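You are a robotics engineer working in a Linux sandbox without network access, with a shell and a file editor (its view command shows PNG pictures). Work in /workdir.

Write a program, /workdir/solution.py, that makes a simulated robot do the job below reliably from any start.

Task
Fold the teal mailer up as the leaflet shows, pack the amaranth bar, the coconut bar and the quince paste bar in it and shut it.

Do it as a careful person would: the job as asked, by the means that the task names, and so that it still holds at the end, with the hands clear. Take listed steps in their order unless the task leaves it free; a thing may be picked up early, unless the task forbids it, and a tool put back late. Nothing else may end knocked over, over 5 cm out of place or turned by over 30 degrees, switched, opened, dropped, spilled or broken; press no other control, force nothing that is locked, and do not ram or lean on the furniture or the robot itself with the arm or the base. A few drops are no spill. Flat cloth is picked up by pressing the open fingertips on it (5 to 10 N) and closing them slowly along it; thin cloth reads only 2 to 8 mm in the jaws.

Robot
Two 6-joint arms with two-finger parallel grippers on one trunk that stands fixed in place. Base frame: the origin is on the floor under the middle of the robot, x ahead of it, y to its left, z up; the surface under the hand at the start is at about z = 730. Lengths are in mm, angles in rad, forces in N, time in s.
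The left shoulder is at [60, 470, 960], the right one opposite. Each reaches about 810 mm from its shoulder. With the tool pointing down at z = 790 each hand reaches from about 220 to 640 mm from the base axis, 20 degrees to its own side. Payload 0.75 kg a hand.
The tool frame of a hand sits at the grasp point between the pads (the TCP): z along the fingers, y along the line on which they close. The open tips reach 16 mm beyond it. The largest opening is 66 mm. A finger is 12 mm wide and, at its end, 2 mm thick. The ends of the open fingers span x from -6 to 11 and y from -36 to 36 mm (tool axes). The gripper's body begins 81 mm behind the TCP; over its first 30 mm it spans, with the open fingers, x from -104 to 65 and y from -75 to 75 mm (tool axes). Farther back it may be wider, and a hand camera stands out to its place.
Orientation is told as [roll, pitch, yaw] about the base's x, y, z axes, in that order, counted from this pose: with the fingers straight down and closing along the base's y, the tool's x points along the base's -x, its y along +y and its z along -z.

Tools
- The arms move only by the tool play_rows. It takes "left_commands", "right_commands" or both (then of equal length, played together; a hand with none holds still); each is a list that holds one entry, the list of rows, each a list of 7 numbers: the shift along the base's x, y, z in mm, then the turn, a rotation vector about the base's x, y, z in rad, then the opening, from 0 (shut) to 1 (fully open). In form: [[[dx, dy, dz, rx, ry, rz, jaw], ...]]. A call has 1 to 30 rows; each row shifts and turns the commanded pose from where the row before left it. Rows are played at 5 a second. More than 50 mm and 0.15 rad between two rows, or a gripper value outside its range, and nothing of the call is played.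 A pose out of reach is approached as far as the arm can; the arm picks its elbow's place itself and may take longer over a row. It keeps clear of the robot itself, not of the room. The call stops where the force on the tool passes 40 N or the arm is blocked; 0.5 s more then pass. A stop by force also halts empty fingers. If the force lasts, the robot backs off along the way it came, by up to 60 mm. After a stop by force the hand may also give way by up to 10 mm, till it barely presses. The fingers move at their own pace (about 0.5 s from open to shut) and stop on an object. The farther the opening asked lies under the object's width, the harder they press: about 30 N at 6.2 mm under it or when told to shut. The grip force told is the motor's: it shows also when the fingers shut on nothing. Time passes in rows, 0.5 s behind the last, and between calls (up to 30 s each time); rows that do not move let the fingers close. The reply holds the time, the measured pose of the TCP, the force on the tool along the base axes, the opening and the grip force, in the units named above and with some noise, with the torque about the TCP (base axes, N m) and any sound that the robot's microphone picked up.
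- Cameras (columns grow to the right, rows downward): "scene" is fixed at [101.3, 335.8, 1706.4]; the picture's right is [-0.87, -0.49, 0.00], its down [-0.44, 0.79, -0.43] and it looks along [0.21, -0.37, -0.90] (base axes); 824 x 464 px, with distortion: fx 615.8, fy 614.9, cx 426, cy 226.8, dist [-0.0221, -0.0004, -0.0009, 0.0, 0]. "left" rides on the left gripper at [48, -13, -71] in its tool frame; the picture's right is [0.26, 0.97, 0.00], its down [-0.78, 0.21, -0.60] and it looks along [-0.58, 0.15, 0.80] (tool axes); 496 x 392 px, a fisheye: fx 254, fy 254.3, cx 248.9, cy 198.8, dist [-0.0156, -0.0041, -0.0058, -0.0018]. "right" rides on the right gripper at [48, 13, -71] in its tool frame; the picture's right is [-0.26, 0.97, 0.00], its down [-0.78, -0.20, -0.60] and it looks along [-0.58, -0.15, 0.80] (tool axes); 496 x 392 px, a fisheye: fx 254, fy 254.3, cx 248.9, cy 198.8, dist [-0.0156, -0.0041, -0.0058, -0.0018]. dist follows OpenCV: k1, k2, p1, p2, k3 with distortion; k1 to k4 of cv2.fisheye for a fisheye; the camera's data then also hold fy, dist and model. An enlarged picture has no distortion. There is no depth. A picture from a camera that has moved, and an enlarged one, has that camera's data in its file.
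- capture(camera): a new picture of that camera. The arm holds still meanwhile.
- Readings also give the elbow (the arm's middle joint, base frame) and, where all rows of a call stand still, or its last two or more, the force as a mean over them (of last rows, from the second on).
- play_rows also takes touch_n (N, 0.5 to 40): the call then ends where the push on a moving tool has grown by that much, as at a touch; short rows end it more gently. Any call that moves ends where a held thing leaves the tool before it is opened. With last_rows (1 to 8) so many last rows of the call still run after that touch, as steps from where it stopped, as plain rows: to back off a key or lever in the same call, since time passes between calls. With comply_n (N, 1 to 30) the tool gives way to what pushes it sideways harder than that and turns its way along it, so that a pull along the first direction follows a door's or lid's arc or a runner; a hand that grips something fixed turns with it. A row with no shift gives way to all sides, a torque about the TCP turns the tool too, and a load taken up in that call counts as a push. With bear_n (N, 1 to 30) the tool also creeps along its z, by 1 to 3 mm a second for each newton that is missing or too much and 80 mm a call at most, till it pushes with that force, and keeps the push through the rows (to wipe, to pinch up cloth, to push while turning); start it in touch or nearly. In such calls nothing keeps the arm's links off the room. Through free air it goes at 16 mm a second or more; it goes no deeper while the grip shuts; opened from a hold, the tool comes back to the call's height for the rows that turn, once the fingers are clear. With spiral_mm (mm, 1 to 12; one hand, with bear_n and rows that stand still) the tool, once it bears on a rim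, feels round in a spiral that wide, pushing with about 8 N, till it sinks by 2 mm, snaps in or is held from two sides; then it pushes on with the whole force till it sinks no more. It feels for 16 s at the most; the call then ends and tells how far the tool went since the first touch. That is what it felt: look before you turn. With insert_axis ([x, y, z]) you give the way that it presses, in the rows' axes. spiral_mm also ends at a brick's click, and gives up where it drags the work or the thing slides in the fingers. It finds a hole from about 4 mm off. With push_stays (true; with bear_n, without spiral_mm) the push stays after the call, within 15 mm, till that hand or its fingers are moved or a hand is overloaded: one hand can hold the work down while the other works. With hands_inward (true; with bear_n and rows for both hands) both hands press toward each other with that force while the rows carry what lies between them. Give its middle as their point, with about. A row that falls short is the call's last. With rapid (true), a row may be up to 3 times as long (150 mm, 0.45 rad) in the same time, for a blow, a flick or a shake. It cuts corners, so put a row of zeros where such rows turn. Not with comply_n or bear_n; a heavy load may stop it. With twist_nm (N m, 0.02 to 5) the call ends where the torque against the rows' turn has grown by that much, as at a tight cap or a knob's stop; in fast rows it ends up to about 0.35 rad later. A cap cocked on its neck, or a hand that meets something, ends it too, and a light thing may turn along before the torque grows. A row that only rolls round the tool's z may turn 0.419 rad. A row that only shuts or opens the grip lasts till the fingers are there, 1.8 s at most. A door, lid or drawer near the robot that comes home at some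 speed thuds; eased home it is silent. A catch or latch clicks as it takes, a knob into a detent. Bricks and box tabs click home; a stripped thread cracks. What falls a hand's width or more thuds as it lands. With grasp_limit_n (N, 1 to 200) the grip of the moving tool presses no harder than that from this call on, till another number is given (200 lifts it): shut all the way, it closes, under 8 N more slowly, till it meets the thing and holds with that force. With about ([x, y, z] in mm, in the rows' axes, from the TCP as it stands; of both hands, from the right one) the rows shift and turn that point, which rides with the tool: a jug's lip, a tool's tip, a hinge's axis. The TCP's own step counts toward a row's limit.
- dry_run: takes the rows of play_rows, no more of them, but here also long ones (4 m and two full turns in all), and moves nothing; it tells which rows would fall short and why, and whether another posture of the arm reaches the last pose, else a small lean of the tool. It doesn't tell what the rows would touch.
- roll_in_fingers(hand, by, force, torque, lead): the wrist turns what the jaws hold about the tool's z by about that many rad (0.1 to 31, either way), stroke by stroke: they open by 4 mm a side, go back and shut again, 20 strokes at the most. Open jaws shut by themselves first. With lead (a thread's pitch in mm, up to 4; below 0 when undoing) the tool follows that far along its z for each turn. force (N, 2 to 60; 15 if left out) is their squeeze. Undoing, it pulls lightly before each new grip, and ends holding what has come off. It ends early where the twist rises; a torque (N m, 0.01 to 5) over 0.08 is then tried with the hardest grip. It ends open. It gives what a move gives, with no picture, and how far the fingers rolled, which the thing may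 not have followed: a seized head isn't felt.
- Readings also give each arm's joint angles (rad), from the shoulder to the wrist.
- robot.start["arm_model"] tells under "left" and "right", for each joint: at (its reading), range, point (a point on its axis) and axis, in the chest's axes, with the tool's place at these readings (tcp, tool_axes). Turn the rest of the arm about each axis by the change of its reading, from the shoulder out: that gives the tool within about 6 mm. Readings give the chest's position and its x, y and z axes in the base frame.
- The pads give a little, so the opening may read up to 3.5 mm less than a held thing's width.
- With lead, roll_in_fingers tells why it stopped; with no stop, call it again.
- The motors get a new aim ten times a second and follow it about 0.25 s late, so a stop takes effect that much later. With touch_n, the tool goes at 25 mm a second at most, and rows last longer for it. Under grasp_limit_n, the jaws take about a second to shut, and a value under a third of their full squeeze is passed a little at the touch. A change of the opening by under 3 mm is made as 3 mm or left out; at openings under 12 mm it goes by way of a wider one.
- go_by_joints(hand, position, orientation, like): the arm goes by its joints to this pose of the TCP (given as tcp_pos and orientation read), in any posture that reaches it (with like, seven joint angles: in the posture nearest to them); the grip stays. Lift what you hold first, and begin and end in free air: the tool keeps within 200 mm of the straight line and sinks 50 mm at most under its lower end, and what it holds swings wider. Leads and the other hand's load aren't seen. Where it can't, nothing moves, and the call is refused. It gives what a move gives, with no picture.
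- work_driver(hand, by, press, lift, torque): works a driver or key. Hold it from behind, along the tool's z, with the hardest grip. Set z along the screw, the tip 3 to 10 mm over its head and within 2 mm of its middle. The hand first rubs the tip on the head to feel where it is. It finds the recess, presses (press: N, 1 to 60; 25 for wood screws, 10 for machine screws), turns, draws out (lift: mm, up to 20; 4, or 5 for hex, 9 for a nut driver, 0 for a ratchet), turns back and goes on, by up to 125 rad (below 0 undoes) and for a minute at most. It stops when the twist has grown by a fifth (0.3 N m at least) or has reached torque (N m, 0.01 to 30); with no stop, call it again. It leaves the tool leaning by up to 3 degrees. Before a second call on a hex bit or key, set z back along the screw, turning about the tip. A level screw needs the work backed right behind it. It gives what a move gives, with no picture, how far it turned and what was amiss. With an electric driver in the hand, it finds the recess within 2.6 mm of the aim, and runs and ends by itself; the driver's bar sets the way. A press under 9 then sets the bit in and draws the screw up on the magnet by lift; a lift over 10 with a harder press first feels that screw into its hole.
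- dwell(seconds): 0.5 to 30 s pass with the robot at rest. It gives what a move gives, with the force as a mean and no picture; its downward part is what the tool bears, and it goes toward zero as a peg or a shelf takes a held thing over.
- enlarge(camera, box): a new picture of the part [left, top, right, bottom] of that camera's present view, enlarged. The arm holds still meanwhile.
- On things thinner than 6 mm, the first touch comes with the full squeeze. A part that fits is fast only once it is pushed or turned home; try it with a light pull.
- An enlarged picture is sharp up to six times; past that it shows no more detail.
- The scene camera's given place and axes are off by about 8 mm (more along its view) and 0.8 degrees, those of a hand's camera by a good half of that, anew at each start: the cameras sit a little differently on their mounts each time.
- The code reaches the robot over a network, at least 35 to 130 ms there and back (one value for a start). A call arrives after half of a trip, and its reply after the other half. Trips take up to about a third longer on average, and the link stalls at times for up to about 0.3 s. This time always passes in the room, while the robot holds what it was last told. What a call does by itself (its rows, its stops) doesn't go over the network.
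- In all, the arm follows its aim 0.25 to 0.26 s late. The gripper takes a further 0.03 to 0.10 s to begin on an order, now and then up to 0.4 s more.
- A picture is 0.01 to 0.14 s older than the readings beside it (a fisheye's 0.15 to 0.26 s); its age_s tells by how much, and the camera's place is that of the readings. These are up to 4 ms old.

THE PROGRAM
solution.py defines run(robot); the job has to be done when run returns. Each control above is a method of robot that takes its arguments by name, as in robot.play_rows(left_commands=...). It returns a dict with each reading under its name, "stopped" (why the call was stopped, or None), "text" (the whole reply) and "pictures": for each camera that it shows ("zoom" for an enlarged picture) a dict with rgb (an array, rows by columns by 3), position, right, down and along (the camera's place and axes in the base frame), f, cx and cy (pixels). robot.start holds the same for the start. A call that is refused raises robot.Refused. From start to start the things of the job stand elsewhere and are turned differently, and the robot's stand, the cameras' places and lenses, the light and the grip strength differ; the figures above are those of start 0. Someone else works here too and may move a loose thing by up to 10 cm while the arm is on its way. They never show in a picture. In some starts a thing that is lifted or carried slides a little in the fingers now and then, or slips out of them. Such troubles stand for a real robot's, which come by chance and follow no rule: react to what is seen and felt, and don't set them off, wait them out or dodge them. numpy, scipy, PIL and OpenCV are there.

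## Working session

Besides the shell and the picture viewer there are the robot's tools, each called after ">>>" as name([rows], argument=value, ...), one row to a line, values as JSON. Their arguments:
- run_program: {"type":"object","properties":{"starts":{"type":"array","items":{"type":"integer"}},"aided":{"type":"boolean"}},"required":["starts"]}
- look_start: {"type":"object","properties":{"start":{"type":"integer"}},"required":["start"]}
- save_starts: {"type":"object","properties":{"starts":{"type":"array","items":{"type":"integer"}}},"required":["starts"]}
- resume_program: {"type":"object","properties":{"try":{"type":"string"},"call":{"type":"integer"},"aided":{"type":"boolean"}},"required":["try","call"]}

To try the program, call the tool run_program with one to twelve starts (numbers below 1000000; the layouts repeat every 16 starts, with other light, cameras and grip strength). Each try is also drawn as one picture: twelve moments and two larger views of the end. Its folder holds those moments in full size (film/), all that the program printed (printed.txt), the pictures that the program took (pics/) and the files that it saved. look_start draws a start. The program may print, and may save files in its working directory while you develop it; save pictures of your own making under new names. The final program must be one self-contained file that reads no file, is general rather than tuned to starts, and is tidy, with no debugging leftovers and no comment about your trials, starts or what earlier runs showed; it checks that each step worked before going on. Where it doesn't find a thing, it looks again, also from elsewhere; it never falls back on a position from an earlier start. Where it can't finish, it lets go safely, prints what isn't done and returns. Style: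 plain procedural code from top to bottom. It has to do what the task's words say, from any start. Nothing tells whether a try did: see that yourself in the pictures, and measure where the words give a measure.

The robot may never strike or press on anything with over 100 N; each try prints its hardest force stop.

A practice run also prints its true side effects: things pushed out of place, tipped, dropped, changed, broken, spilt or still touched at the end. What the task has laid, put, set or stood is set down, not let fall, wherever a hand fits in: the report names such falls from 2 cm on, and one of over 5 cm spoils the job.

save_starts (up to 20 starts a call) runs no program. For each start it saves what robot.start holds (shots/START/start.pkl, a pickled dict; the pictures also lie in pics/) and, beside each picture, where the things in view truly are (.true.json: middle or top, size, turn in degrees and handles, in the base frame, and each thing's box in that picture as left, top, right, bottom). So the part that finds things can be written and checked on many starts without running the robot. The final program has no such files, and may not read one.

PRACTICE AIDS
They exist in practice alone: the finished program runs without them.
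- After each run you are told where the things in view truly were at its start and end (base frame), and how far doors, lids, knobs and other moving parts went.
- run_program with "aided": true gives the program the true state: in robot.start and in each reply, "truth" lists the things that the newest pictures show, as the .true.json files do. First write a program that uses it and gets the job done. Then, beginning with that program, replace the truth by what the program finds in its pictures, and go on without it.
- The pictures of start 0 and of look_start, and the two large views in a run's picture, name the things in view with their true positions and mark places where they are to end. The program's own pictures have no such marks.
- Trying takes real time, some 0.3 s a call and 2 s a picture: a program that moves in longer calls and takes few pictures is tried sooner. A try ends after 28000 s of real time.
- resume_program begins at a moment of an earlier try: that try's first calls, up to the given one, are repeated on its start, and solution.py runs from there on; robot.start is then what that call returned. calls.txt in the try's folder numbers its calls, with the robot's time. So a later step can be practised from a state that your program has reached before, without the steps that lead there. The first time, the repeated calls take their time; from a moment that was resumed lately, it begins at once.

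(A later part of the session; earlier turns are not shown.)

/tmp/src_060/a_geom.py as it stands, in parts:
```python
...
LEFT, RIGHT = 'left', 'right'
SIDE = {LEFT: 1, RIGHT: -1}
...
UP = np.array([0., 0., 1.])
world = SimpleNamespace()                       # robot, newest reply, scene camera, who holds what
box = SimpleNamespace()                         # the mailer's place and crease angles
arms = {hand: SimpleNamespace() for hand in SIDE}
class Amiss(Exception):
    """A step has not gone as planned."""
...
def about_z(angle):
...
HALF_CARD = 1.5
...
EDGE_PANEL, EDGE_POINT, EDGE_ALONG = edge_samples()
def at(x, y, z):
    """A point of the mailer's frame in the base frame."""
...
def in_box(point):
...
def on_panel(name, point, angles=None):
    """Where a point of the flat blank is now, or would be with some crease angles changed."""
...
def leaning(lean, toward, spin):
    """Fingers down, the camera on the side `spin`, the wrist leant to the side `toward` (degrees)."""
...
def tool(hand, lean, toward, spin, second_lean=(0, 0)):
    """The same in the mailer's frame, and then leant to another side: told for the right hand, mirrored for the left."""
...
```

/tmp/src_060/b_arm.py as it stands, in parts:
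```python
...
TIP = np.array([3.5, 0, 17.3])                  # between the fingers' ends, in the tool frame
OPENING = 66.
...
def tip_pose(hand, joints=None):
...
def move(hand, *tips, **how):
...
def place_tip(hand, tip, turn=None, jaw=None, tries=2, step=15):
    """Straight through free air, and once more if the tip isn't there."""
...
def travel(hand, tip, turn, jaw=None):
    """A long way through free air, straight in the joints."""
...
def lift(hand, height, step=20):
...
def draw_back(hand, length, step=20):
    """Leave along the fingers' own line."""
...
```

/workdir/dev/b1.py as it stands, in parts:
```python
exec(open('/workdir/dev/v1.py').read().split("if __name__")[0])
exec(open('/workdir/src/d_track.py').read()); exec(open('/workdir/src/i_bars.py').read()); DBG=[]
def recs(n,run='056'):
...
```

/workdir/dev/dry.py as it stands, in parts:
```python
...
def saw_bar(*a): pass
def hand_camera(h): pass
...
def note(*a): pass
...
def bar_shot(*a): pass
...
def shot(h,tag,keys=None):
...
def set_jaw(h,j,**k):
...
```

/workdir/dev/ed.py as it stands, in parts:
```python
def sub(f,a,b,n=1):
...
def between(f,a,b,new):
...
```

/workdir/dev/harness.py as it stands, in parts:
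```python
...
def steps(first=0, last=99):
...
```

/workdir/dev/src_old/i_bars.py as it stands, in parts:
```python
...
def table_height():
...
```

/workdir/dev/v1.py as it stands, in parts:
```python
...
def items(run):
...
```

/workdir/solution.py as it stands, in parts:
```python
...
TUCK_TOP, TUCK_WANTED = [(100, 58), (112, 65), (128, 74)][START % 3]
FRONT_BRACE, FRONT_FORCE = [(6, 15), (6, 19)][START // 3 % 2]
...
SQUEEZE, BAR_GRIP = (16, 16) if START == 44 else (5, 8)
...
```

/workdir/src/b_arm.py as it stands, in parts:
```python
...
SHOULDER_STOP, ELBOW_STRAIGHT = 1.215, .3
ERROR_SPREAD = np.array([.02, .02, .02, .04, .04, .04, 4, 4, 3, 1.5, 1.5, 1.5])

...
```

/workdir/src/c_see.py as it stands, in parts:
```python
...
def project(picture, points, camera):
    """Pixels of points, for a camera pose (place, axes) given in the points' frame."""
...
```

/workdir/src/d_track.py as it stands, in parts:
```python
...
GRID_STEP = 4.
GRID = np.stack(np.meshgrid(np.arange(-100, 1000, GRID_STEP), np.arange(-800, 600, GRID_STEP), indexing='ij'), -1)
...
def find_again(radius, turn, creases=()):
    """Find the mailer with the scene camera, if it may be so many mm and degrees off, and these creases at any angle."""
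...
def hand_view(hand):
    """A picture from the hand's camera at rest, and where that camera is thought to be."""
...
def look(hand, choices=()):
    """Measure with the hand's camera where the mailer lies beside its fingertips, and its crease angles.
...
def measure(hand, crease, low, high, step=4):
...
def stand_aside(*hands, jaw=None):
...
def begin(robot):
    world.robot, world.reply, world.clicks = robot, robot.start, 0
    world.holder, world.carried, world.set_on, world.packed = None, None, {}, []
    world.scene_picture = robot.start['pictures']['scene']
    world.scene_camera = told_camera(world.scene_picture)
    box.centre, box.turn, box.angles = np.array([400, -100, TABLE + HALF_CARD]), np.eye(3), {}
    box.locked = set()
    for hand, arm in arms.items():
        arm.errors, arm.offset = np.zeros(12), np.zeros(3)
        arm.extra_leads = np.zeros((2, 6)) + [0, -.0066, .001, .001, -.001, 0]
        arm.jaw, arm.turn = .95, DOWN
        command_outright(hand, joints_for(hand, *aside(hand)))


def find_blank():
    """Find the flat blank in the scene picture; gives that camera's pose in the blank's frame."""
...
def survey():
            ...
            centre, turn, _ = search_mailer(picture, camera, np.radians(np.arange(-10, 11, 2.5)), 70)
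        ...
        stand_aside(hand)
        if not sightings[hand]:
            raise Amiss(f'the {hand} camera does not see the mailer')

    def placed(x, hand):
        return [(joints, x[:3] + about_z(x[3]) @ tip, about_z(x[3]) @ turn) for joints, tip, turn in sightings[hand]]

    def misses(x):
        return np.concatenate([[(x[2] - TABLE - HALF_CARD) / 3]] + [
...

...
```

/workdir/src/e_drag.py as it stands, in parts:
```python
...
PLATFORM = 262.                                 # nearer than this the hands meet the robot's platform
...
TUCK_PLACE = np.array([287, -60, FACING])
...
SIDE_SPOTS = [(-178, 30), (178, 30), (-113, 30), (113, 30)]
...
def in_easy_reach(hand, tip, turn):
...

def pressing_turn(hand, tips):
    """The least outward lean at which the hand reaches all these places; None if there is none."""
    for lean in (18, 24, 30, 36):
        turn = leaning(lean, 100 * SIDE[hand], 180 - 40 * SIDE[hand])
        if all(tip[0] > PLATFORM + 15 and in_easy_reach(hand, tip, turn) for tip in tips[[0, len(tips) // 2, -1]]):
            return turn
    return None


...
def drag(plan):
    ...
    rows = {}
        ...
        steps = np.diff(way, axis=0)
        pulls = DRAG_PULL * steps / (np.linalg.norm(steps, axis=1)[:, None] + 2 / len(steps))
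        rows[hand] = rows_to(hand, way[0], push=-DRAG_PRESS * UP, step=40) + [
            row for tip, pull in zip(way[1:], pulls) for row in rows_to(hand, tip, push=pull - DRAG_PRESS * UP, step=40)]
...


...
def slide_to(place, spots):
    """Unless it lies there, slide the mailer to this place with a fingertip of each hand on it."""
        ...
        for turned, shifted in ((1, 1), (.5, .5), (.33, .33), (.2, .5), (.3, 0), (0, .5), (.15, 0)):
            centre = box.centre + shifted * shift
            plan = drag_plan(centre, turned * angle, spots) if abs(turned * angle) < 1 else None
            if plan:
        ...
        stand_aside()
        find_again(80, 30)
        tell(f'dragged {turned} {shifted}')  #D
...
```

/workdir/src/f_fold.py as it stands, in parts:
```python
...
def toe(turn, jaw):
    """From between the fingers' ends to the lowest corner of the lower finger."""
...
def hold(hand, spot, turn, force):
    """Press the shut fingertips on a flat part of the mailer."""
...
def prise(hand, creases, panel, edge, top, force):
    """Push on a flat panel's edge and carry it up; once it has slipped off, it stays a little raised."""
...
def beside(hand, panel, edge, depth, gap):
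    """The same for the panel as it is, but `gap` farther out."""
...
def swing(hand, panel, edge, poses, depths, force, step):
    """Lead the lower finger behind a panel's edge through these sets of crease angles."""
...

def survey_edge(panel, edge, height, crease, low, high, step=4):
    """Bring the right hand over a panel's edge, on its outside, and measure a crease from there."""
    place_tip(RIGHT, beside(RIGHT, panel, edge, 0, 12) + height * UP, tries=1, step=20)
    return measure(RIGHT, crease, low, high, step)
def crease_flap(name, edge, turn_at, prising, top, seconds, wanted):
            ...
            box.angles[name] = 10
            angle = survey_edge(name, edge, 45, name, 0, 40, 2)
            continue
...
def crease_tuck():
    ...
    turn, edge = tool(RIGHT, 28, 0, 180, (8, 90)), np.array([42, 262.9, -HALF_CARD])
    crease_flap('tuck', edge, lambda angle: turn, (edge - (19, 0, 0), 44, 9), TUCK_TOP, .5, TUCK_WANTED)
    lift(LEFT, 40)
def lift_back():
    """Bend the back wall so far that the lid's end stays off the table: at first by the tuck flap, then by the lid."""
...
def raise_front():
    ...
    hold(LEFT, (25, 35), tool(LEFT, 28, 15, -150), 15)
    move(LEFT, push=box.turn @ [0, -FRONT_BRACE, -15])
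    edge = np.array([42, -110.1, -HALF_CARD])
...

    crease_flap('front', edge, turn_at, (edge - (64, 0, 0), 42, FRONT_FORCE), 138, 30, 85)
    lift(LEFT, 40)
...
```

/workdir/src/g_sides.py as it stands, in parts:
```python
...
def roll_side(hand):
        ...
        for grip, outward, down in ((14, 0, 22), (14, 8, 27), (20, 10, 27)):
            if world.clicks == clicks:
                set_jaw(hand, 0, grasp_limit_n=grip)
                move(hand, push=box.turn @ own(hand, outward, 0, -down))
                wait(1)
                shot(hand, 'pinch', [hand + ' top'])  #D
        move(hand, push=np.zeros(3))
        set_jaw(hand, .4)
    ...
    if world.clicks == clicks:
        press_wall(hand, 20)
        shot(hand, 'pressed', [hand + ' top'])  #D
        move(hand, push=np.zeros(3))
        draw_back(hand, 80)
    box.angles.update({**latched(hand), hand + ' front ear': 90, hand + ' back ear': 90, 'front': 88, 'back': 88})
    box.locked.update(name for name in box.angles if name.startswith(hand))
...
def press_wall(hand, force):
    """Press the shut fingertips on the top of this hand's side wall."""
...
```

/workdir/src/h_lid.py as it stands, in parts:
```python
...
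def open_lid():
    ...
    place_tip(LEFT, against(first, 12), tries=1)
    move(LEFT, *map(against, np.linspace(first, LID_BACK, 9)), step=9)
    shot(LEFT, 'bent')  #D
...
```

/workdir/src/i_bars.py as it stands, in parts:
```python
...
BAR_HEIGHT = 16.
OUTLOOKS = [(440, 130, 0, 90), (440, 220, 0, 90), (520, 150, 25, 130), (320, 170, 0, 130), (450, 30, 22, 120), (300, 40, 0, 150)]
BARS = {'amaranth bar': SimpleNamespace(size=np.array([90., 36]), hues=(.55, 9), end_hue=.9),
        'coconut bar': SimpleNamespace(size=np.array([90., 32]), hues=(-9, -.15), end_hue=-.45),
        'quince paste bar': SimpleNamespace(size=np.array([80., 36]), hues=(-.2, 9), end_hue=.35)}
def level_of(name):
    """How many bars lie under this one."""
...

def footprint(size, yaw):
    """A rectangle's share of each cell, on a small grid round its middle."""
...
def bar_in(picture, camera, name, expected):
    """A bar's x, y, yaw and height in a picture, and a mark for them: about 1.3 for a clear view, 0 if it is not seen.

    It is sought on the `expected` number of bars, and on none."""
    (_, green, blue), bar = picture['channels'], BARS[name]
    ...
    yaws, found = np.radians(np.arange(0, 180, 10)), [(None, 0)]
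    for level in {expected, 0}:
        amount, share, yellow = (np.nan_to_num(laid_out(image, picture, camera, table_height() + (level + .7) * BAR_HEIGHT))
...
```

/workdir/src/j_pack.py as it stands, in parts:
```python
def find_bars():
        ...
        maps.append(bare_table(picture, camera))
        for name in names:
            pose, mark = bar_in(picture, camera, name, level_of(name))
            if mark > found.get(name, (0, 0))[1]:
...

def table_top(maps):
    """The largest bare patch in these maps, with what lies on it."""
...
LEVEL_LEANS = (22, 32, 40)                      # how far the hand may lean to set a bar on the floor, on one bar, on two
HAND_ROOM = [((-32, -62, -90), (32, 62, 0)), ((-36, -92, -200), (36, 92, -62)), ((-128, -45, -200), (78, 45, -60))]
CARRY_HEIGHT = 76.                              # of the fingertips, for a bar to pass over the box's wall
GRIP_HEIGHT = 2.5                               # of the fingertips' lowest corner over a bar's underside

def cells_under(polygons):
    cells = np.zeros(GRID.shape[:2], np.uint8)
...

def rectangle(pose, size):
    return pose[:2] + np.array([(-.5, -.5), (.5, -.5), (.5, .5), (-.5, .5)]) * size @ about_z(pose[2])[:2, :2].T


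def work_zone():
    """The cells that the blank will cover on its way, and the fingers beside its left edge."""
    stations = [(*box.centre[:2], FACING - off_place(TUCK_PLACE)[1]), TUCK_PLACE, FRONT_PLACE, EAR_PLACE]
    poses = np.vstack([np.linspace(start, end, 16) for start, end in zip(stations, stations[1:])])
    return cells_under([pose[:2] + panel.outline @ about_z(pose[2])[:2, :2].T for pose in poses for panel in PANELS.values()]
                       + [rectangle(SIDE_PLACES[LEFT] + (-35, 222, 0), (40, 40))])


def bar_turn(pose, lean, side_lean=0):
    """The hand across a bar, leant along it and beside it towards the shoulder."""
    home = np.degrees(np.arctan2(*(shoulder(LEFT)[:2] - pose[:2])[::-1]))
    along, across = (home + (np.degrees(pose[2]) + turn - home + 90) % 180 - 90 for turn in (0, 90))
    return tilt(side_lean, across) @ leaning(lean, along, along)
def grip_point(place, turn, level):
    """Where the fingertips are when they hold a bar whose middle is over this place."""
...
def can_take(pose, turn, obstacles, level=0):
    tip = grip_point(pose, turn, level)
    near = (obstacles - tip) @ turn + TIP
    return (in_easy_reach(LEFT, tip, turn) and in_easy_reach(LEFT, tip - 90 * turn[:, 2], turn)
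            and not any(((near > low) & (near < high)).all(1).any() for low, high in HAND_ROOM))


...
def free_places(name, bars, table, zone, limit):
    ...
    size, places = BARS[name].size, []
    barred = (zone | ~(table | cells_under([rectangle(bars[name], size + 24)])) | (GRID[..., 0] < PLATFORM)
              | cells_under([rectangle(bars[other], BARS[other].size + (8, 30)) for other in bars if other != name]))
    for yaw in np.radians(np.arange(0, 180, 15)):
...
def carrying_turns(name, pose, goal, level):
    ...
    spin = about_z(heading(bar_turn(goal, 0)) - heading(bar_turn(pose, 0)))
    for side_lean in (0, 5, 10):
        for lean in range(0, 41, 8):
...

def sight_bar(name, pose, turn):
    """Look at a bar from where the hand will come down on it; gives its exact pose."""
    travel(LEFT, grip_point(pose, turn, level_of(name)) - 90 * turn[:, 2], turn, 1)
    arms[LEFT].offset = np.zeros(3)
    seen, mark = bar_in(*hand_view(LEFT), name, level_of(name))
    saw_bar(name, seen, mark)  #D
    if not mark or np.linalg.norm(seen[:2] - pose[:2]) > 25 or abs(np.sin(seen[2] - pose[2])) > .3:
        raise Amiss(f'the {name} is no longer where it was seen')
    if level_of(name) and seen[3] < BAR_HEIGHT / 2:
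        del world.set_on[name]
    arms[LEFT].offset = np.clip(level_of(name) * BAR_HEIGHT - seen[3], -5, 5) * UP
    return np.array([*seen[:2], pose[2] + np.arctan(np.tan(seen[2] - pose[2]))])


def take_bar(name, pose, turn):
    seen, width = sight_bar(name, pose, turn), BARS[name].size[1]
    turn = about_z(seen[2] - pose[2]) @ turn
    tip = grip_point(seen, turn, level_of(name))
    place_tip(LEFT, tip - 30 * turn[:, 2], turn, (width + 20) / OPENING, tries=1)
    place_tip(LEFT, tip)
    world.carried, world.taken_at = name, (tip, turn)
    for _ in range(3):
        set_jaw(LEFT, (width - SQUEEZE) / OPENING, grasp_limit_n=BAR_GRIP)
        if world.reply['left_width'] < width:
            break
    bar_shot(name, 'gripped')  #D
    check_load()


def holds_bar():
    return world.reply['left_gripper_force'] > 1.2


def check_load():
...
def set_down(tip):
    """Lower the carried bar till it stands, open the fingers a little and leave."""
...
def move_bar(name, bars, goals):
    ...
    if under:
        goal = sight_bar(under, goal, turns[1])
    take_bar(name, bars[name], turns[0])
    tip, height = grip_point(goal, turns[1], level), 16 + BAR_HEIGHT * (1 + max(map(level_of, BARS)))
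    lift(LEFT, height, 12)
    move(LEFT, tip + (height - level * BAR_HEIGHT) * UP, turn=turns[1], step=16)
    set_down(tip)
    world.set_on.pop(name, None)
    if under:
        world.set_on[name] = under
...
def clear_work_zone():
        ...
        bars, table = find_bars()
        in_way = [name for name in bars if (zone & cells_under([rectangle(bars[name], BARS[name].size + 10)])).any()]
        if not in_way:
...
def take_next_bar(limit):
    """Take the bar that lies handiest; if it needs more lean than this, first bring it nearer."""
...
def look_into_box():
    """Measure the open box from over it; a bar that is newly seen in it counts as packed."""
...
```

```bash
cd /workdir; sed -n '/^def lift_back/,/^def raise_front/p' /tmp/src_060/f_fold.py; cat dev/dry.py; cat dev/lg.sh; cat dev/ed.py; ls runs | tail -40; nproc
```

```text
def lift_back():
    """Bend the back wall so far that the lid's end stays off the table."""
    slide_to(TUCK_PLACE, SIDE_SPOTS + [(0, 0)])
    hold(LEFT, (25, -4), tool(LEFT, 25, 0, -150), 14)
    turn, edge = tool(RIGHT, 25, 0, 180, (18, 90)), np.array([30, 211.4, -HALF_CARD])
    travel(RIGHT, on_panel('lid', edge) + box.turn @ [0, 14, 76] - toe(turn, 1), turn, 1)
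    look(RIGHT)
    if box.angles.get('back', 0) < 4:
        prise(RIGHT, ['back'], 'lid', edge, 38, 4)
        box.angles['back'] = 7
    first = survey_edge('lid', edge, 72, 'back', 0, 30, 2)
    move(RIGHT, beside(RIGHT, 'lid', edge, 18, 14), step=14)
    angles = np.interp(range(9), [0, 4, 8], [first, first + 20, 70])
    swing(RIGHT, 'lid', edge, [{'back': angle, 'lid': min(10, angle - first)} for angle in angles], 18, 1.5, 14)
    shot(RIGHT, 'bent')  #D
    swing(RIGHT, 'lid', edge, [{'back': angle} for angle in (60, 50, 42)], 18, 0, 25)
    lift(RIGHT, 50)
    box.angles['back'] = 26
    if measure(RIGHT, 'back', 0, 50, 2) < 17:
        raise Amiss('the back wall has not come up')
    lift(LEFT, 70)
    stand_aside()


def raise_front():
# offline walk through solution.py: reach, joint ranges and clearances (panels as in box.angles)
import os,sys,io,re
_d='/tmp/dry_start'+os.environ.get('S','15'); os.makedirs(_d,exist_ok=True); os.chdir(_d)
exec(open('/workdir/solution.py').read())
_s=open('/workdir/dev/pl.py').read(); _g={'np':np,'SIDE':SIDE}
exec(_s[_s.index('def boxes'):_s.index('def _pp')],_g); exec(_s[_s.index('def hand_pts'):_s.index('def tcp')],_g)
_s=open('/workdir/dev/pl2.py').read(); _g.update(PANELS=PANELS,inside=inside,panel_frames=panel_frames); exec(_s[_s.index('def _pp():'):_s.index('def T(')],_g)
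ROWS=[]; _row=row_to
def row_to(hand,joints,jaw,push):
    ROWS.append((hand,joints,jaw)); return _row(hand,joints,jaw,push)
def read_joints(h): return arms[h].joints
def read_pose(h): return forward(h,arms[h].joints)
def learn_leads(h): pass
def resync(h): pass
def play(rows,**o):
    P,L=_g['cloud'](box.angles); P=P@box.turn.T+box.centre
    for h in rows:
        R=[r for r in ROWS if r[0]==h]; b=f=(99,''); hh=fl=pl=99
        for _,q,jaw in R:
            tip,T=tip_pose(h,q); p=tip-T@TIP; Q=(P-p)@T; d=_g['body_d'](h,Q)-1.5; i,j=np.unravel_index(d.argmin(),d.shape)
            b=min(b,(round(d.min()),_g['BN'][j]+'/'+_g['NAMES'][L[i]])); d=np.minimum(_g['fing_d'](Q,jaw*66,1),_g['fing_d'](Q,jaw*66,-1))-1.5
            f=min(f,(round(d.min()),_g['NAMES'][L[d.argmin()]])); H=_g['hand_pts'](h,jaw*66)@T.T+p; fl=min(fl,round(H[:-48,2].min()-730)); pl=min(pl,round(np.maximum(H[:,0]-182,H[:,2]-836).min()))
            o2=OTHER[h]; t2,T2=tip_pose(o2,arms[o2].joints); Q=(H-(t2-T2@TIP))@T2; w=arms[o2].jaw*66
            hh=min(hh,round(min(_g['body_d'](o2,Q).min(),_g['fing_d'](Q,w,1).min(),_g['fing_d'](Q,w,-1).min())))
        if not R: continue
        q=np.array([r[1] for r in R]); S=traceback.extract_stack(); who=f'L{S[1].lineno} '+'>'.join(fr.name for fr in S[2:-1] if fr.name not in('travel_both','<listcomp>'))
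        OUT.setdefault((CUR,h,who),[]).append((b,f,hh,fl,pl,q[:,4].min(),q[:,1].max(),np.abs(q[:,[3,5]]).max()))
    ROWS.clear(); return True
def look(*a,**k): return True
def look_into_box(): travel(LEFT, at(-30, -22, 105), tool(LEFT, 18, 0, 0), 1)
def bar_in(*a): return None,0
def saw_bar(*a): pass
def hand_camera(h): pass
_prise=prise
def prise(hand,creases,*a):
    _prise(hand,creases,*a); box.angles[creases[-1]]=13
def wait(s): pass
def note(*a): pass
def sb(*a): pass
def bar_shot(*a): pass
def checkpoint(n): pass
def shot(h,tag,keys=None):
    if tag=='pinch': world.clicks+=1
    if tag=='plunge': box.angles.update({h+' outer':90,h+' top':90,h+' inner':70})
def set_jaw(h,j,**k):
    arms[h].jaw=j
    if h==LEFT and world.holder!=h and j==0: pass
    elif j==0: world.reply[h+'_width']=2.5
def slide_to(p,spots): box.centre=np.array([*p,731.5]); box.turn=about_z(FACING)
def survey(): pass
def clear_work_zone(): pass
BARPOSE={'amaranth bar':np.array([480,130,1.5]),'coconut bar':np.array([440,200,0.]),'quince paste bar':np.array([610,130,2.4])}
def find_bars():
    travel(LEFT, np.array([440, 220, 990.]), leaning(0, 0, 90), 1); return {k:v for k,v in BARPOSE.items() if k not in world.packed},None
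def sight_bar(name,pose,turn): travel(LEFT, grip_point(pose, turn, level_of(name)) - 90 * turn[:, 2], turn, 1); return pose
def command_outright(h,q): arms[h].joints=arms[h].aim=q; arms[h].command=forward(h,q); anchor(h)
class Fake: start={'clock':0,'text':'','stopped':None,'left_width':9,'right_width':9,'left_gripper_force':4,'pictures':{'scene':dict(right=[1,0,0],down=[0,1,0],along=[0,0,1],position=[0,0,0])}}; Refused=Exception; capture=lambda *a,**k:0
P0={k:globals()[k] for k in ('TUCK_PLACE','FRONT_PLACE','LID_PLACE','PACK_PLACE')}
OUT={}; _print=builtins.print
def lies_at(p,near,sq): return np.linalg.norm(p[:2]+OFF[:2]-box.centre[:2])<1
def off_place(p): return np.append(p[:2]+OFF[:2]-box.centre[:2],0),p[2]+np.radians(OFF[2])-heading(box.turn)
def slide_to(p,spots): box.centre=np.array([*p[:2]+OFF[:2],731.5]); box.turn=about_z(p[2]+np.radians(OFF[2]))
for OFF in map(np.array,[(0,0,0)]+([] if '-1' in sys.argv else [(10,-8,4),(10,8,-4),(-10,8,4),(-10,-8,-4)])):
    begin(Fake())
    for i,(goal,step,*a) in list(enumerate(STEPS))[2:]:
        CUR=(i,goal); ROWS.clear()
        try: step(*a)
        except Amiss as e:
            _print('!!',i,goal,OFF,e,[f.name+':'+str(f.lineno) for f in traceback.extract_tb(e.__traceback__)][1:3]); break
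only=[int(x) for x in sys.argv[1:] if x.isdigit()]
for (cur,h,who),v in sorted(OUT.items(),key=lambda kv:kv[0][0]):
    b,f=min(x[0] for x in v),min(x[1] for x in v); hh,fl,pl,q5=(min(x[k] for x in v) for k in (2,3,4,5)); q2,q46=(max(x[k] for x in v) for k in (6,7))
    bad=b[0]<8 or hh<12 or pl<8 or fl<20 or q5<.25 or q46>2.75 or (f[0]<5 and any(w in who for w in('travel','lift','stand','draw')))
    if cur[0] in only or (bad and not only): _print(cur[0],h[0],who,'body',b,'fing',f,'hand',hh,'low',fl,'plat',pl,'q2 %.2f q5 %.2f q46 %.1f'%(q2,q5,q46))
# usage: lg.sh RUN [start] [grep pattern]
r=${1:-$(ls /workdir/runs | tail -1 | cut -c1-3)}
for d in $(ls -d /workdir/runs/${r}_start${2:-*}); do echo "## $(basename $d)"; grep -v "^CHECK" $d/log.txt | grep -E "${3:-.}" | sed 's/  */ /g; s/\[ /[/g; s/ | err $//' | cut -c1-200; done; date
def sub(f,a,b,n=1):
    f='/workdir/src/'+f; s=open(f).read(); assert s.count(a)==n,(f,a,s.count(a)); open(f,'w').write(s.replace(a,b))
def between(f,a,b,new):
    f='/workdir/src/'+f; s=open(f).read(); i=s.index(a); j=s.index(b,i) if b else len(s); open(f,'w').write(s[:i]+new+s[j:])
056_start10
056_start11
056_start13
056_start14
056_start2
056_start3
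056_start5
056_start7
056_start8
056_start9
057_start17
057_start26
057_start31
058_start17
058_start22
058_start26
058_start31
059_start17
059_start22
059_start26
059_start31
060_start17
060_start22
060_start26
060_start31
061_start18
061_start19
061_start20
061_start21
061_start25
061_start26
061_start28
061_start30
061_start33
061_start38
062_start26
062_start30
062_start42
062_start44
063_start20
2
```

```bash
cd /workdir; sh dev/lg.sh 062 '*' 'drag|VARIANT' | cut -c1-120 | head -90; sh dev/lg.sh 061 '*' ' saw' | cut -c1-90 | head -50
```

```text
## 062_start26
VARIANT 128 6 15 8 4.5
 drag l way [-152. 40.] lag [-2. 4. -0.] F [6. -2. 5.] spot [-50. -82.]
 drag r way [148. 28.] lag [2. -4. -0.] F [-8. -4. 9.] spot [0. 236.]
[70 t=104] dragged 0.5 0.5 est (383,-46,-159) (379,-44,-158,t0) 
 drag l way [-105. -14.] lag [-1. 4. 0.] F [5. -4. 4.] spot [-50. -82.]
 drag r way [63. 79.] lag [2. -3. 0.] F [-6. -6. 10.] spot [0. 236.]
[77 t=117] dragged 0.5 0.5 est (351,-39,-132) (347,-38,-131,t0) 
 drag l way [-183. 25.] lag [-4. 5. 0.] F [5. -2. 3.] spot [-178. 0.]
 drag r way [-2. 138.] lag [3. -0. 0.] F [-6. -9. 11.] spot [0. 236.]
[84 t=130] dragged 1 1 est (294,-39,-97) (290,-39,-96,t0) 
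 drag l way [-29. -20.] lag [-4. 3. 0.] F [4. -1. 2.] spot [-178. -0.]
 drag r way [-5. 9.] lag [0. -2. -0.] F [-3. -7. 12.] spot [0. 236.]
[91 t=141] dragged 1 1 est (290,-48,-93) (286,-49,-92,t0) 
 drag l way [-13. -11.] lag [1. 3. -0.] F [2. 7. 13.] spot [-178. -0.]
 drag r way [8. -12.] lag [-2. -2. 0.] F [1. 2. 1.] spot [178. 0.]
[98 t=151] dragged 1 1 est (289,-59,-91) (286,-60,-90,t0) 
## 062_start30
VARIANT 100 6 15 12 6
 drag l way [-274. 85.] lag [2. 10. -3.] F [9. -1. 5.] spot [-178. 0.]
 drag r way [-39. -4.] lag [-6. -1. 1.] F [3. 1. -1.] spot [178. 0.]
[87 t=140] dragged 1 1 est (318,-59,-101) (311,-55,-100,t0) 
 drag l way [-65. 3.] lag [-4. 5. -0.] F [6. -2. 6.] spot [-178. -0.]
 drag r way [3. -4.] lag [-1. -3. -0.] F [0. 1. 0.] spot [178. 0.]
[94 t=151] dragged 1 1 est (298,-61,-93) (291,-57,-92,t0) 
 drag l way [-21. 1.] lag [-3. 3. -0.] F [7. -4. 5.] spot [-178. -0.]
 drag r way [-1. 1.] lag [-3. -1. -0.] F [3. -2. 18.] spot [178. 0.]
[101 t=162] dragged 1 1 est (290,-60,-91) (284,-56,-90,t0) 
## 062_start42
VARIANT 100 6 15 12 6
 drag l way [-152. 40.] lag [-4. 7. -0.] F [8. -1. 7.] spot [-50. -82.]
 drag r way [149. 27.] lag [1. -2. 0.] F [-7. -5. 10.] spot [-0. 236.]
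[89 t=139] dragged 0.5 0.5 est (369,-47,-156) (365,-46,-154,t0) 
 drag l way [-95. -16.] lag [-3. 6. -0.] F [6. -0. 9.] spot [-50. -82.]
 drag r way [60. 80.] lag [1. -3. -0.] F [-5. -8. 14.] spot [0. 236.]
[96 t=152] dragged 0.5 0.5 est (337,-42,-128) (332,-42,-127,t0) 
 drag l way [-160. 20.] lag [-4. 6. 0.] F [6. -2. 6.] spot [-178. 0.]
 drag r way [1. 128.] lag [3. -5. 0.] F [-3. -10. 16.] spot [0. 236.]
[103 t=165] dragged 1 1 est (292,-45,-96) (288,-46,-95,t0) 
 drag l way [-25. -14.] lag [-3. 4. -0.] F [5. -0. 4.] spot [-178. -0.]
 drag r way [-4. 11.] lag [0. -3. 0.] F [-6. -9. 16.] spot [0. 236.]
[110 t=177] dragged 1 1 est (291,-55,-91) (287,-56,-90,t0) 
 drag l way [-11. -10.] lag [4. 7. -0.] F [7. 6. 19.] spot [-178. 30.]
 drag r way [13. -11.] lag [1. 2. 0.] F [-9. 3. 16.] spot [178. 30.]
[153 t=239] dragged 1 1 est (288,-55,-90) (284,-56,-88,t0) 
## 062_start44
VARIANT 128 6 15 8 4.5
 drag l way [1. 34.] lag [-3. 6. -0.] F [3. -6. 4.] spot [-113. 0.]
 drag r way [-65. 26.] lag [-4. -2. -2.] F [5. 1. 1.] spot [178. 0.]
[75 t=116] dragged 1 1 est (294,-63,-85) (294,-60,-84,t0) 
 drag l way [8. 3.] lag [-1. 2. -0.] F [-6. 2. 12.] spot [-178. -0.]
 drag r way [-21. 2.] lag [-2. -2. 0.] F [4. 1. 2.] spot [178. 0.]
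[82 t=126] dragged 1 1 est (290,-61,-89) (291,-58,-88,t0) 
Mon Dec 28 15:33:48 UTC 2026
## 061_start18
[24 t=39] saw ama [432. 138. -0.] 8 1.28 true [429, 137, 738] 8 t0
[43 t=67] saw coc [305. 149. -1.] 9 1.3 true [301, 150, 738] 9 t0
## 061_start19
[24 t=38] saw ama [471. 165. 0.] 98 1.34 true [469, 162, 738] -83 t0
[26 t=40] saw coc [373. 144. -1.] 134 1.34 true [371, 143, 738] 134 t0
[44 t=64] saw ama [470. 166. 0.] 97 1.31 true [469, 162, 738] -83 t0
[46 t=67] saw coc [314. 167. -1.] 134 1.31 true [312, 168, 738] 134 t0
## 061_start20
[24 t=38] saw ama [437. 152. 1.] 83 1.29 true [437, 149, 738] -96 t0
[43 t=64] saw coc [350. 195. 1.] 164 1.16 true [350, 193, 738] 164 t0
[463 t=920] saw ama 0 true [531, 128, 738] -90 t0
[463 t=920] saw coc 0 true [469, 148, 738] 90 t0
[463 t=920] saw qui 0 true [604, 192, 738] -162 t0
[470 t=929] saw coc [469. 150. 0.] 90 1.33 true [469, 148, 738] 90 t0
[486 t=952] saw ama 0 true [531, 128, 738] -90 t0
[486 t=952] saw coc [381. -32. 3.] 91 1.35 true [378, -32, 741] 91 t0
[486 t=952] saw qui 0 true [604, 192, 738] -162 t0
[490 t=956] saw ama 0 true [531, 128, 738] -90 t0
[490 t=956] saw qui 0 true [604, 192, 738] -162 t0
[497 t=968] saw qui [605. 194. -1.] 18 1.29 true [604, 192, 738] -162 t0
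[510 t=991] saw ama 0 true [531, 128, 738] -90 t0
[510 t=991] saw qui 0 true [347, 264, 8] 176 t0
[533 t=1038] saw ama 0 true [531, 128, 738] -90 t0
[533 t=1038] saw qui 0 true [347, 264, 8] 176 t0
[556 t=1085] saw ama 0 true [531, 128, 738] -90 t0
[556 t=1085] saw qui 0 true [347, 264, 8] 176 t0
## 061_start21
[24 t=41] saw coc [289. 166. 0.] 32 1.1 true [284, 167, 738] 32 t0
[42 t=67] saw coc [352. 136. 1.] 32 1.16 true [346, 137, 738] 33 t0
## 061_start25
[24 t=40] saw ama [540. 38. -8.] 81 1.15 true [535, 47, 738] 80 t0
[43 t=65] saw ama [513. 138. -0.] 90 1.29 true [508, 139, 738] 90 t0
[45 t=69] saw coc [423. 46. -1.] 172 1.15 true [418, 49, 738] -9 t0
## 061_start26
[24 t=37] saw ama [553. 108. -1.] 108 1.33 true [550, 112, 738] -71 t0
[43 t=62] saw ama [515. 121. -0.] 150 1.35 true [512, 124, 738] -29 t0
[45 t=65] saw coc [407. 126. -1.] 140 1.3 true [402, 129, 738] 141 t0
## 061_start28
[24 t=39] saw qui [525. 112. -1.] 125 1.32 true [523, 119, 738] -54 t0
[43 t=74] saw ama [417. 144. 1.] 24 1.27 true [416, 150, 738] 26 t0
## 061_start30
[24 t=39] saw qui [606. 131. -1.] 158 1.33 true [597, 139, 738] 160 t0
[26 t=43] saw ama [342. 70. -3.] 80 1.35 true [334, 78, 738] -100 t0
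[45 t=70] saw ama [600. 133. 16.] 158 1.21 true [592, 141, 754] -21 t0
[47 t=74] saw coc [268. 116. -1.] 107 1.31 true [259, 122, 738] 108 t0
## 061_start33
[24 t=38] saw qui [558. 105. -1.] 143 1.32 true [559, 105, 738] -37 t0
[26 t=41] saw ama [414. 87. -1.] 173 1.06 true [414, 87, 738] -7 t0
[45 t=65] saw ama [554. 106. 16.] 143 1.3 true [557, 105, 754] -36 t0
```

```bash
cd /workdir; cp -r src /tmp/src_063; cat > /tmp/e1.py <<'EOF'
exec(open('/workdir/dev/ed.py').read())
# 1 lift_back
between('f_fold.py','def lift_back():','def raise_front():','''def lift_back():
    """Bend the back wall so far that the lid's end stays off the table."""
    slide_to(TUCK_PLACE, SIDE_SPOTS + [(0, 0)])
    hold(LEFT, (25, -4), tool(LEFT, 25, 0, -150), 14)
    turn, edge = tool(RIGHT, 25, 0, 180, (18, 90)), np.array([30, 211.4, -HALF_CARD])
    travel(RIGHT, on_panel('lid', edge) + box.turn @ [0, 26, 68] - toe(turn, 1), turn, 1)
    look(RIGHT)
    if box.angles.get('back', 0) < 4:
        prise(RIGHT, ['back'], 'lid', edge, 38, 4)
        box.angles['back'] = 7
    first = survey_edge('lid', edge, 20, 68, 'back', 0, 30, 2)
    move(RIGHT, beside(RIGHT, 'lid', edge, 0, 18), beside(RIGHT, 'lid', edge, 18, 14), step=14)
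    angles = np.interp(range(9), [0, 4, 8], [first, first + 20, 70])
    swing(RIGHT, 'lid', edge, [{'back': angle, 'lid': min(10, angle - first)} for angle in angles], 18, 1.5, 14)
    shot(RIGHT, 'bent')  #D
    swing(RIGHT, 'lid', edge, [{'back': angle} for angle in (60, 50, 42)], 18, 0, 25)
    lift(RIGHT, 50)
    box.angles['back'] = 26
    if measure(RIGHT, 'back', 0, 50, 2) < 17:
        raise Amiss('the back wall has not come up')
    lift(LEFT, 70)
    stand_aside()


''')
sub('f_fold.py','def survey_edge(panel, edge, height, crease, low, high, step=4):','def survey_edge(panel, edge, gap, height, crease, low, high, step):')
sub('f_fold.py','beside(RIGHT, panel, edge, 0, 12) + height * UP','beside(RIGHT, panel, edge, 0, gap) + height * UP')
sub('f_fold.py','survey_edge(name, edge, 45, name, 0, 40, 2)','survey_edge(name, edge, 12, 45, name, 0, 40, 2)')
sub('f_fold.py','TUCK_TOP, .5, TUCK_WANTED','136, .5, 77')
sub('f_fold.py','[0, -FRONT_BRACE, -15]','[0, -6, -15]')
sub('f_fold.py','42, FRONT_FORCE)','42, 17)')
sub('h_lid.py','LID_BACK','-88',2)
sub('h_lid.py','TUCK_IN','114',3)
# 2 drag
sub('b_arm.py',"ERROR_SPREAD =","""HAND_BODY = [((-36, -92, -200), (36, 92, -62)), ((-128, -45, -200), (78, 45, -60))]    # with a margin, in the tool frame
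OPEN_FINGERS = [((-32, -62, -90), (32, 62, 0))]
ERROR_SPREAD =""")
sub('e_drag.py','''def pressing_turn(hand, tips):
    """The least outward lean at which the hand reaches all these places; None if there is none."""
    for lean in (18, 24, 30, 36):
        turn = leaning(lean, 100 * SIDE[hand], 180 - 40 * SIDE[hand])
        if all(tip[0] > PLATFORM + 15 and in_easy_reach(hand, tip, turn) for tip in tips[[0, len(tips) // 2, -1]]):
            return turn
''','''def is_clear(parts, tip, turn, obstacles):
    """Whether these parts of a hand at this pose hold none of the obstacles' points."""
    near = (obstacles - tip) @ turn + TIP
    return not any(((near > low) & (near < high)).all(1).any() for low, high in parts)


def pressing_turn(hand, tips):
    """The least outward lean at which the hand reaches all these places and passes the bars; None if there is none."""
    for lean in (18, 24, 30, 36):
        turn = leaning(lean, 100 * SIDE[hand], 180 - 40 * SIDE[hand])
        if (all(tip[0] > PLATFORM + 15 and in_easy_reach(hand, tip, turn) for tip in tips[[0, len(tips) // 2, -1]])
                and all(is_clear(HAND_BODY, tip, turn, world.bar_points) for tip in tips)):
            return turn
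''')
sub('e_drag.py','DRAG_PULL * steps','6 * steps')
sub('e_drag.py','DRAG_PRESS','12',2)
sub('e_drag.py','''            centre = box.centre + shifted * shift
''','''            centre = box.centre + shifted * shift - [0, 18 * (abs(angle) > .5), 0]      # turning, it keeps off the bars
''')
sub('e_drag.py','find_again(80, 30)','find_again(130, 30)')
sub('d_track.py',"world.holder, world.carried, world.set_on, world.packed = None, None, {}, []","world.holder, world.carried, world.set_on, world.packed = None, None, {}, []\n    world.bar_points = np.zeros((0, 3))")
sub('d_track.py','''            raise Amiss(f'the {hand} camera does not see the mailer')

''','''            raise Amiss(f'the {hand} camera does not see the mailer')
    before = box.centre, box.turn
    if np.linalg.norm(find_blank()[0] - scene_seen[0]) > 25 or np.linalg.norm(box.centre - before[0]) > 6:
        raise Amiss('the mailer has moved meanwhile')

''')
# 3 carrying
sub('j_pack.py','''HAND_ROOM = [((-32, -62, -90), (32, 62, 0)), ((-36, -92, -200), (36, 92, -62)), ((-128, -45, -200), (78, 45, -60))]
''','''PLATFORM_POINTS = np.array([(x, y, 833) for x in (140, 178) for y in range(-300, 401, 25)], float)
''')
sub('j_pack.py','''    near = (obstacles - tip) @ turn + TIP
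    return (in_easy_reach(LEFT, tip, turn) and in_easy_reach(LEFT, tip - 90 * turn[:, 2], turn)
            and not any(((near > low) & (near < high)).all(1).any() for low, high in HAND_ROOM))
''','''    return (in_easy_reach(LEFT, tip, turn) and in_easy_reach(LEFT, tip - 90 * turn[:, 2], turn)
            and is_clear(HAND_BODY + OPEN_FINGERS, tip, turn, np.vstack([obstacles, PLATFORM_POINTS])))
''')
sub('j_pack.py','for side_lean in (0, 5, 10):','for side_lean in (0, 5, -5, 10, -10):')
sub('j_pack.py','(width - SQUEEZE) / OPENING, grasp_limit_n=BAR_GRIP','(width - 5) / OPENING, grasp_limit_n=8')
# 4 press both walls
sub('g_sides.py','''    if world.clicks == clicks:
        press_wall(hand, 20)
        shot(hand, 'pressed', [hand + ' top'])  #D
        move(hand, push=np.zeros(3))
        draw_back(hand, 80)
''','''    press_wall(hand, 20)
    shot(hand, 'pressed', [hand + ' top'])  #D
    move(hand, push=np.zeros(3))
    draw_back(hand, 80)
''')
EOF
python3 /tmp/e1.py; cat > dev/g1.py <<'EOF'
MAXAMISS = 5
def body(robot):
    begin(robot); steps()
EOF
sh dev/mk.sh g1; sed -n 1,40p dev/pk.py; sh dev/lg.sh 062 30 | tail -12
```

```text
import glob,pickle,sys
exec(''.join(open(f).read() for f in sorted(glob.glob('/workdir/src/[a-j]_*.py'))))
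L={0:(243,-29,-93),1:(412,-172,-144),2:(337,-115,-56),3:(349,-111,-68),4:(347,-99,-66),5:(339,-106,-55),6:(335,-59,-71),7:(331,-114,-60),8:(353,-95,-106),9:(394,-193,-84),10:(424,-62,160),11:(365,-45,-114),12:(313,-87,-76),13:(391,-138,-117),14:(438,-93,-130),15:(295,-44,-120)}
B="0 (468,235,36)(345,233,-76)(437,145,-8); 1 (414,87,-7)(298,120,11)(559,105,-37); 2 (429,137,8)(301,150,9)(605,141,-95); 3 (469,162,-83)(371,143,134)(570,154,21); 4 (437,149,-96)(350,193,164)(604,192,-162); 5 (634,163,-57)(284,167,32)(518,150,-32); 6 (461,186,88)(308,216,-100)(589,168,136); 7 (432,159,-179)(312,124,-46)(577,141,-154); 8 (435,161,-10)(302,189,3)(572,83,-107); 9 (535,47,80)(418,49,-9)(642,87,117); 10 (550,112,-71)(402,129,141)(631,82,107); 11 (546,122,-85)(341,176,-9)(637,127,133); 12 (416,150,25)(271,211,-177)(523,119,-54); 13 (449,93,7)(302,123,-92)(443,161,-13); 14 (334,78,-100)(259,122,108)(597,139,160); 15 (446,205,-85)(249,225,-98)(563,185,134)"
B={int(t.split()[0]):eval(t.split()[1].replace(')(','),(')) for t in B.split(';')}
MAPS=pickle.load(open('/tmp/maps.pkl','rb'))
for a in arms.values(): a.errors,a.offset=np.zeros(12),np.zeros(3)
ims=[]
for n in range(16):
    box.centre=np.array([*L[n][:2],731.5]); box.turn=about_z(np.radians(L[n][2])); box.angles={}
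    bars={k:np.array([x,y,np.radians(a)]) for k,(x,y,a) in zip(BARS,B[n])}; b0=dict(bars)
    table=table_top([MAPS[n]]) if n in MAPS else (GRID[...,1]<(280 if n in(6,15) else 236))&(GRID[...,0]<660)&(GRID[...,0]>190)
    zone=work_zone(); line=''; t=time.time(); world.set_on={}; world.packed=[]; world.carried=None
    def find_bars(): return {k:v for k,v in bars.items() if k not in [*world.packed,*world.set_on.values()]},table
    def sight_bar(n,p,t): return p
    def take_bar(name,pose,turn):
        global line,table
        world.carried=name; world.set_on.pop(name,None); line+=f' {name[0]}({np.degrees(np.arccos(-turn[2,2])):.0f})'; table=table|cells_under([rectangle(bars[name],BARS[name].size+24)])
    def lift(*a): pass
    def stand_aside(*a): pass
    def move(h,tip,turn,step):
        global line
        bars[world.carried]=np.array([*tip[:2],heading(turn)]); line+=f'>{tip[0]:.0f},{tip[1]:.0f},{np.degrees(heading(turn)):.0f}'
    def set_down(t): pass
    try:
        clear_work_zone(); line+=f" {[k[0]+'/'+v[0] for k,v in world.set_on.items()]} |"; b1=dict(bars)
        box.centre=np.array([*PACK_PLACE[:2],731.5]); box.turn=about_z(FACING); box.angles=OPEN_BOX
        for lim in LEVEL_LEANS: take_next_bar(lim); world.packed.append(world.carried)
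    except Amiss as e: line+=' FAIL '+str(e); b1=bars
    bars=b1
    print(n,line,'%.1fs'%(time.time()-t))
    im=np.dstack([table*200]*3).astype(np.uint8); im[zone]=im[zone]//2+np.uint8([60,60,0])
    for k,c in zip(BARS,((0,220,220),(200,100,255),(0,0,255))):
        im[cells_under([rectangle(b0[k],BARS[k].size)])&~cells_under([rectangle(b0[k],BARS[k].size-12)])]=c; im[cells_under([rectangle(bars[k],BARS[k].size)])]=c
    im=cv2.resize(im[::-1,::-1][60:215,60:240],None,fx=2,fy=2,interpolation=0); cv2.putText(im,str(n),(5,20),0,.7,(0,255,0),2); ims.append(im)
cv2.imwrite('/tmp/pk.png',np.vstack([np.hstack(ims[i:i+4]) for i in range(0,16,4)]))
[124 t=194] bent tuck=100 (277,-51,-92,t0) tip [42 172 49] miss [3 1 1] F [-3 9 0] w 65.9
[128 t=198] look r 85 0.89 [-1 0 0] (277,-51,-92,t0) tuck=52
[132 t=204] bent tuck=114 (277,-51,-92,t0) tip [41 163 43] miss [2 -1 -3] F [-5 10 -3] w 65.9
[136 t=209] look r 82 0.9 [0 0 1] (277,-51,-92,t0) tuck=61
STEP 3 lift the lid off the table
[139 t=212] look l 163 0.9 [-1 3 1] (275,-48,-92,t0)
[143 t=217] look r 153 0.94 [4 -1 1] (275,-48,-92,t0)
[146 t=223] bent (275,-48,-92,t0) tip [34 123 143] miss [1 -1 -2] F [-5 5 -1] w 65.9
[149 t=226] look r 200 0.92 [0 0 2] (275,-48,-92,t0)
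[149 t=226] AMISS lift the lid off the table | the lid does not lift off the table | at ['lift_back']
HALTED
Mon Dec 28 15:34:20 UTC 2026
```

```bash
cd /workdir; cat > /tmp/e2.py <<'EOF'
exec(open('/workdir/dev/ed.py').read())
between('d_track.py','    before = box.centre, box.turn','        raise Amiss(\'the mailer has moved','''    before, after = (project(world.scene_picture, EDGE_POINT, seen) for seen in (scene_seen, find_blank()))
    note('survey moved px', np.abs(after - before).max().round(2))  #D
    if np.abs(after - before).max() > 3:
''')
# bars
sub('i_bars.py','''OUTLOOKS = [(440, 130, 0, 90),''','''# From where the left camera looks over the table: x, y, the hand's lean and the side to which it leans.
OUTLOOKS = [(440, 130, 0, 90),''')
sub('i_bars.py','''def footprint(size, yaw):''','''def rectangle(pose, size):
    return pose[:2] + np.array([(-.5, -.5), (.5, -.5), (.5, .5), (-.5, .5)]) * size @ about_z(pose[2])[:2, :2].T


def cells_under(polygons):
    cells = np.zeros(GRID.shape[:2], np.uint8)
    for polygon in polygons:
        cv2.fillPoly(cells, [np.round((polygon - GRID[0, 0])[:, ::-1] / GRID_STEP).astype(np.int32)], 1)
    return cells > 0


def bar_cells(name, pose, margin):
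    return cells_under([rectangle(pose, BARS[name].size + margin)])


def footprint(size, yaw):''')
between('j_pack.py','def cells_under(polygons):','def work_zone():','')
sub('i_bars.py','It is sought on the `expected` number of bars, and on none.','It is sought on the `expected` number of bars, on one and on none.')
sub('i_bars.py','for level in {expected, 0}:','for level in {expected, 1, 0}:')
between('i_bars.py','''    for name in names:
        if name not in found:''','def table_top','''    if not found:
        raise Amiss(f'the {" and the ".join(names)} can not be seen')
    bars = {}
    for name in sorted(found, key=lambda name: -found[name][1]):        # of two that overlap, the clearer is on top
        if not any((bar_cells(name, found[name][0], -12) & bar_cells(other, bars[other], -12)).any() for other in bars):
            bars[name] = found[name][0]
    world.bar_points = np.array([(*point, table_height() + (level_of(name) + 1) * BAR_HEIGHT)
                                 for name, pose in bars.items() for point in GRID[bar_cells(name, pose, 0)][::5]])
    return bars, table_top(maps)


''')
sub('j_pack.py','''    barred = (zone | ~(table | cells_under([rectangle(bars[name], size + 24)])) | (GRID[..., 0] < PLATFORM)
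''','''    barred = (zone | ~(table | bar_cells(name, bars[name], 24)) | (GRID[..., 0] < PLATFORM)
''')
sub('j_pack.py','(zone & cells_under([rectangle(bars[name], BARS[name].size + 10)])).any()','(zone & bar_cells(name, bars[name], 10)).any()')
between('j_pack.py','def sight_bar(','def holds_bar','''def sight_bar(name, pose, turn):
    """Look at a bar from where the hand will come down on it; gives its exact pose and how many bars high it lies."""
    level = level_of(name)
    travel(LEFT, grip_point(pose, turn, level) - 90 * turn[:, 2], turn, 1)
    arms[LEFT].offset = np.zeros(3)
    seen, mark = bar_in(*hand_view(LEFT), name, level)
    saw_bar(name, seen, mark)  #D
    if not mark or np.linalg.norm(seen[:2] - pose[:2]) > 25 or abs(np.sin(seen[2] - pose[2])) > .3:
        raise Amiss(f'the {name} is no longer where it was seen')
    if abs(seen[3] - level * BAR_HEIGHT) > .55 * BAR_HEIGHT:
        level = max(round(seen[3] / BAR_HEIGHT), 0)
        world.set_on.pop(name, None)
    arms[LEFT].offset = np.clip(level * BAR_HEIGHT - seen[3], -5, 5) * UP
    return np.array([*seen[:2], pose[2] + np.arctan(np.tan(seen[2] - pose[2]))]), level


def take_bar(name, pose, turn):
    (seen, level), width = sight_bar(name, pose, turn), BARS[name].size[1]
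    turn = about_z(seen[2] - pose[2]) @ turn
    tip = grip_point(seen, turn, level)
    place_tip(LEFT, tip - 30 * turn[:, 2], turn, (width + 20) / OPENING, tries=1)
    place_tip(LEFT, tip)
    world.carried, world.taken_at = name, (tip, turn)
    for _ in range(3):
        set_jaw(LEFT, (width - 5) / OPENING, grasp_limit_n=8)
        if world.reply['left_width'] < width:
            break
    bar_shot(name, 'gripped')  #D
    check_load()
    world.set_on.pop(name, None)


''')
sub('j_pack.py','''        goal = sight_bar(under, goal, turns[1])
    take_bar(name, bars[name], turns[0])
    tip, height = grip_point(goal, turns[1], level), 16 + BAR_HEIGHT * (1 + max(map(level_of, BARS)))
    lift(LEFT, height, 12)
    move(LEFT, tip + (height - level * BAR_HEIGHT) * UP, turn=turns[1], step=16)
    set_down(tip)
    world.set_on.pop(name, None)
''','''        goal, below = sight_bar(under, goal, turns[1])
        level = below + 1
    take_bar(name, bars[name], turns[0])
    tip, height = grip_point(goal, turns[1], level), 16 + BAR_HEIGHT * (1 + max(map(level_of, BARS)))
    lift(LEFT, height, 12)
    move(LEFT, tip + (height - level * BAR_HEIGHT) * UP, turn=turns[1], step=16)
    set_down(tip)
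''')
between('j_pack.py','def look_into_box():',None,'''def look_into_box():
    """Measure the open box from over it; a bar that is newly seen in it counts as packed."""
    travel(LEFT, at(-30, -22, 105), tool(LEFT, 18, 0, 0), 1)
    picture = look(LEFT)
    for name in [name for name in BARS if name not in world.packed]:
        pose, mark = bar_in(picture, hand_camera(LEFT), name, len(world.packed))
        if mark: saw_bar(name, pose, mark)  #D
        if mark and (np.abs(in_box(np.append(pose[:2], 0))[:2]) < (50, 40)).all():
            world.packed.append(name)


def pack_bar(level):
    """Set one more bar in the middle of the box, on the `level` bars that are there."""
    beside_box = at(-150, -22, 120), tool(LEFT, 18, 0, 0), 1
    travel(LEFT, *beside_box)
    look_into_box()
    offset = arms[LEFT].offset
    travel(LEFT, *beside_box)
    if len(world.packed) > level:
        return
    turn = tool(LEFT, take_next_bar(LEVEL_LEANS[level]), 0, 0)
    name, arms[LEFT].offset = world.carried, offset
    lift(LEFT, table_height() + CARRY_HEIGHT - tip_pose(LEFT)[0][2], 14)
    move(LEFT, at(-150, -22, CARRY_HEIGHT), at(-20, -18, CARRY_HEIGHT), turn=turn, step=16)
    tip = grip_point(at(0, -2, 0), turn, level) + 2 * HALF_CARD * UP
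    place_tip(LEFT, tip - (box.centre[2] + 66 - tip[2]) * turn[:, 2] / -turn[2, 2] * [.4, .4, 1], tries=1)
    set_down(tip)
    look_into_box()
    if name not in world.packed:
        note('NOT SEEN IN BOX')  #D
        world.packed.append(name)
    travel(LEFT, *beside_box)
''')
EOF
python3 /tmp/e2.py; sh dev/mk.sh g1
sed -i 's/90 \* turn\[:, 2\], turn, 1); return pose$/90 * turn[:, 2], turn, 1); return pose,0/' dev/dry.py
sed -i 's/def sight_bar(n,p,t): return p$/def sight_bar(n,p,t): return p,level_of(n)/' dev/pk.py
S=17 python3 dev/dry.py | cut -c1-170 | head -70; python3 dev/pk.py
```

```text
0  q(8)>609,244,180 c(0)>320,248,180 [] | a(14) c(14) q(14) 0.4sTraceback (most recent call last):
  File "/tmp/e2.py", line 28, in <module>
    between('i_bars.py','''    for name in names:
    ~~~~~~~^^^^^^^^^^^^^^^^^^^^^^^^^^^^^^^^^^^^^^
            if name not in found:''','def table_top','''    if not found:
            ^^^^^^^^^^^^^^^^^^^^^^^^^^^^^^^^^^^^^^^^^^^^^^^^^^^^^^^^^^^^^
    ...<9 lines>...
    
    
    ''')
    ^^^^
  File "<string>", line 4, in between
ValueError: substring not found
Traceback (most recent call last):
  File "/workdir/dev/dry.py", line 67, in <module>
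    try: step(*a)
         ~~~~^^^^
  File "<string>", line 1861, in pack_bar
  File "<string>", line 1834, in take_next_bar
  File "<string>", line 1747, in take_bar
IndexError: tuple index out of range
Traceback (most recent call last):
  File "/workdir/dev/pk.py", line 26, in <module>
    clear_work_zone(); line+=f" {[k[0]+'/'+v[0] for k,v in world.set_on.items()]} |"; b1=dict(bars)
    ~~~~~~~~~~~~~~~^^
  File "<string>", line 1821, in clear_work_zone
  File "<string>", line 1798, in move_bar
  File "<string>", line 1690, in grip_point
ValueError: setting an array element with a sequence. The requested array has an inhomogeneous shape after 1 dimensions. The detected shape was (3,) + inhomogeneous part.
```

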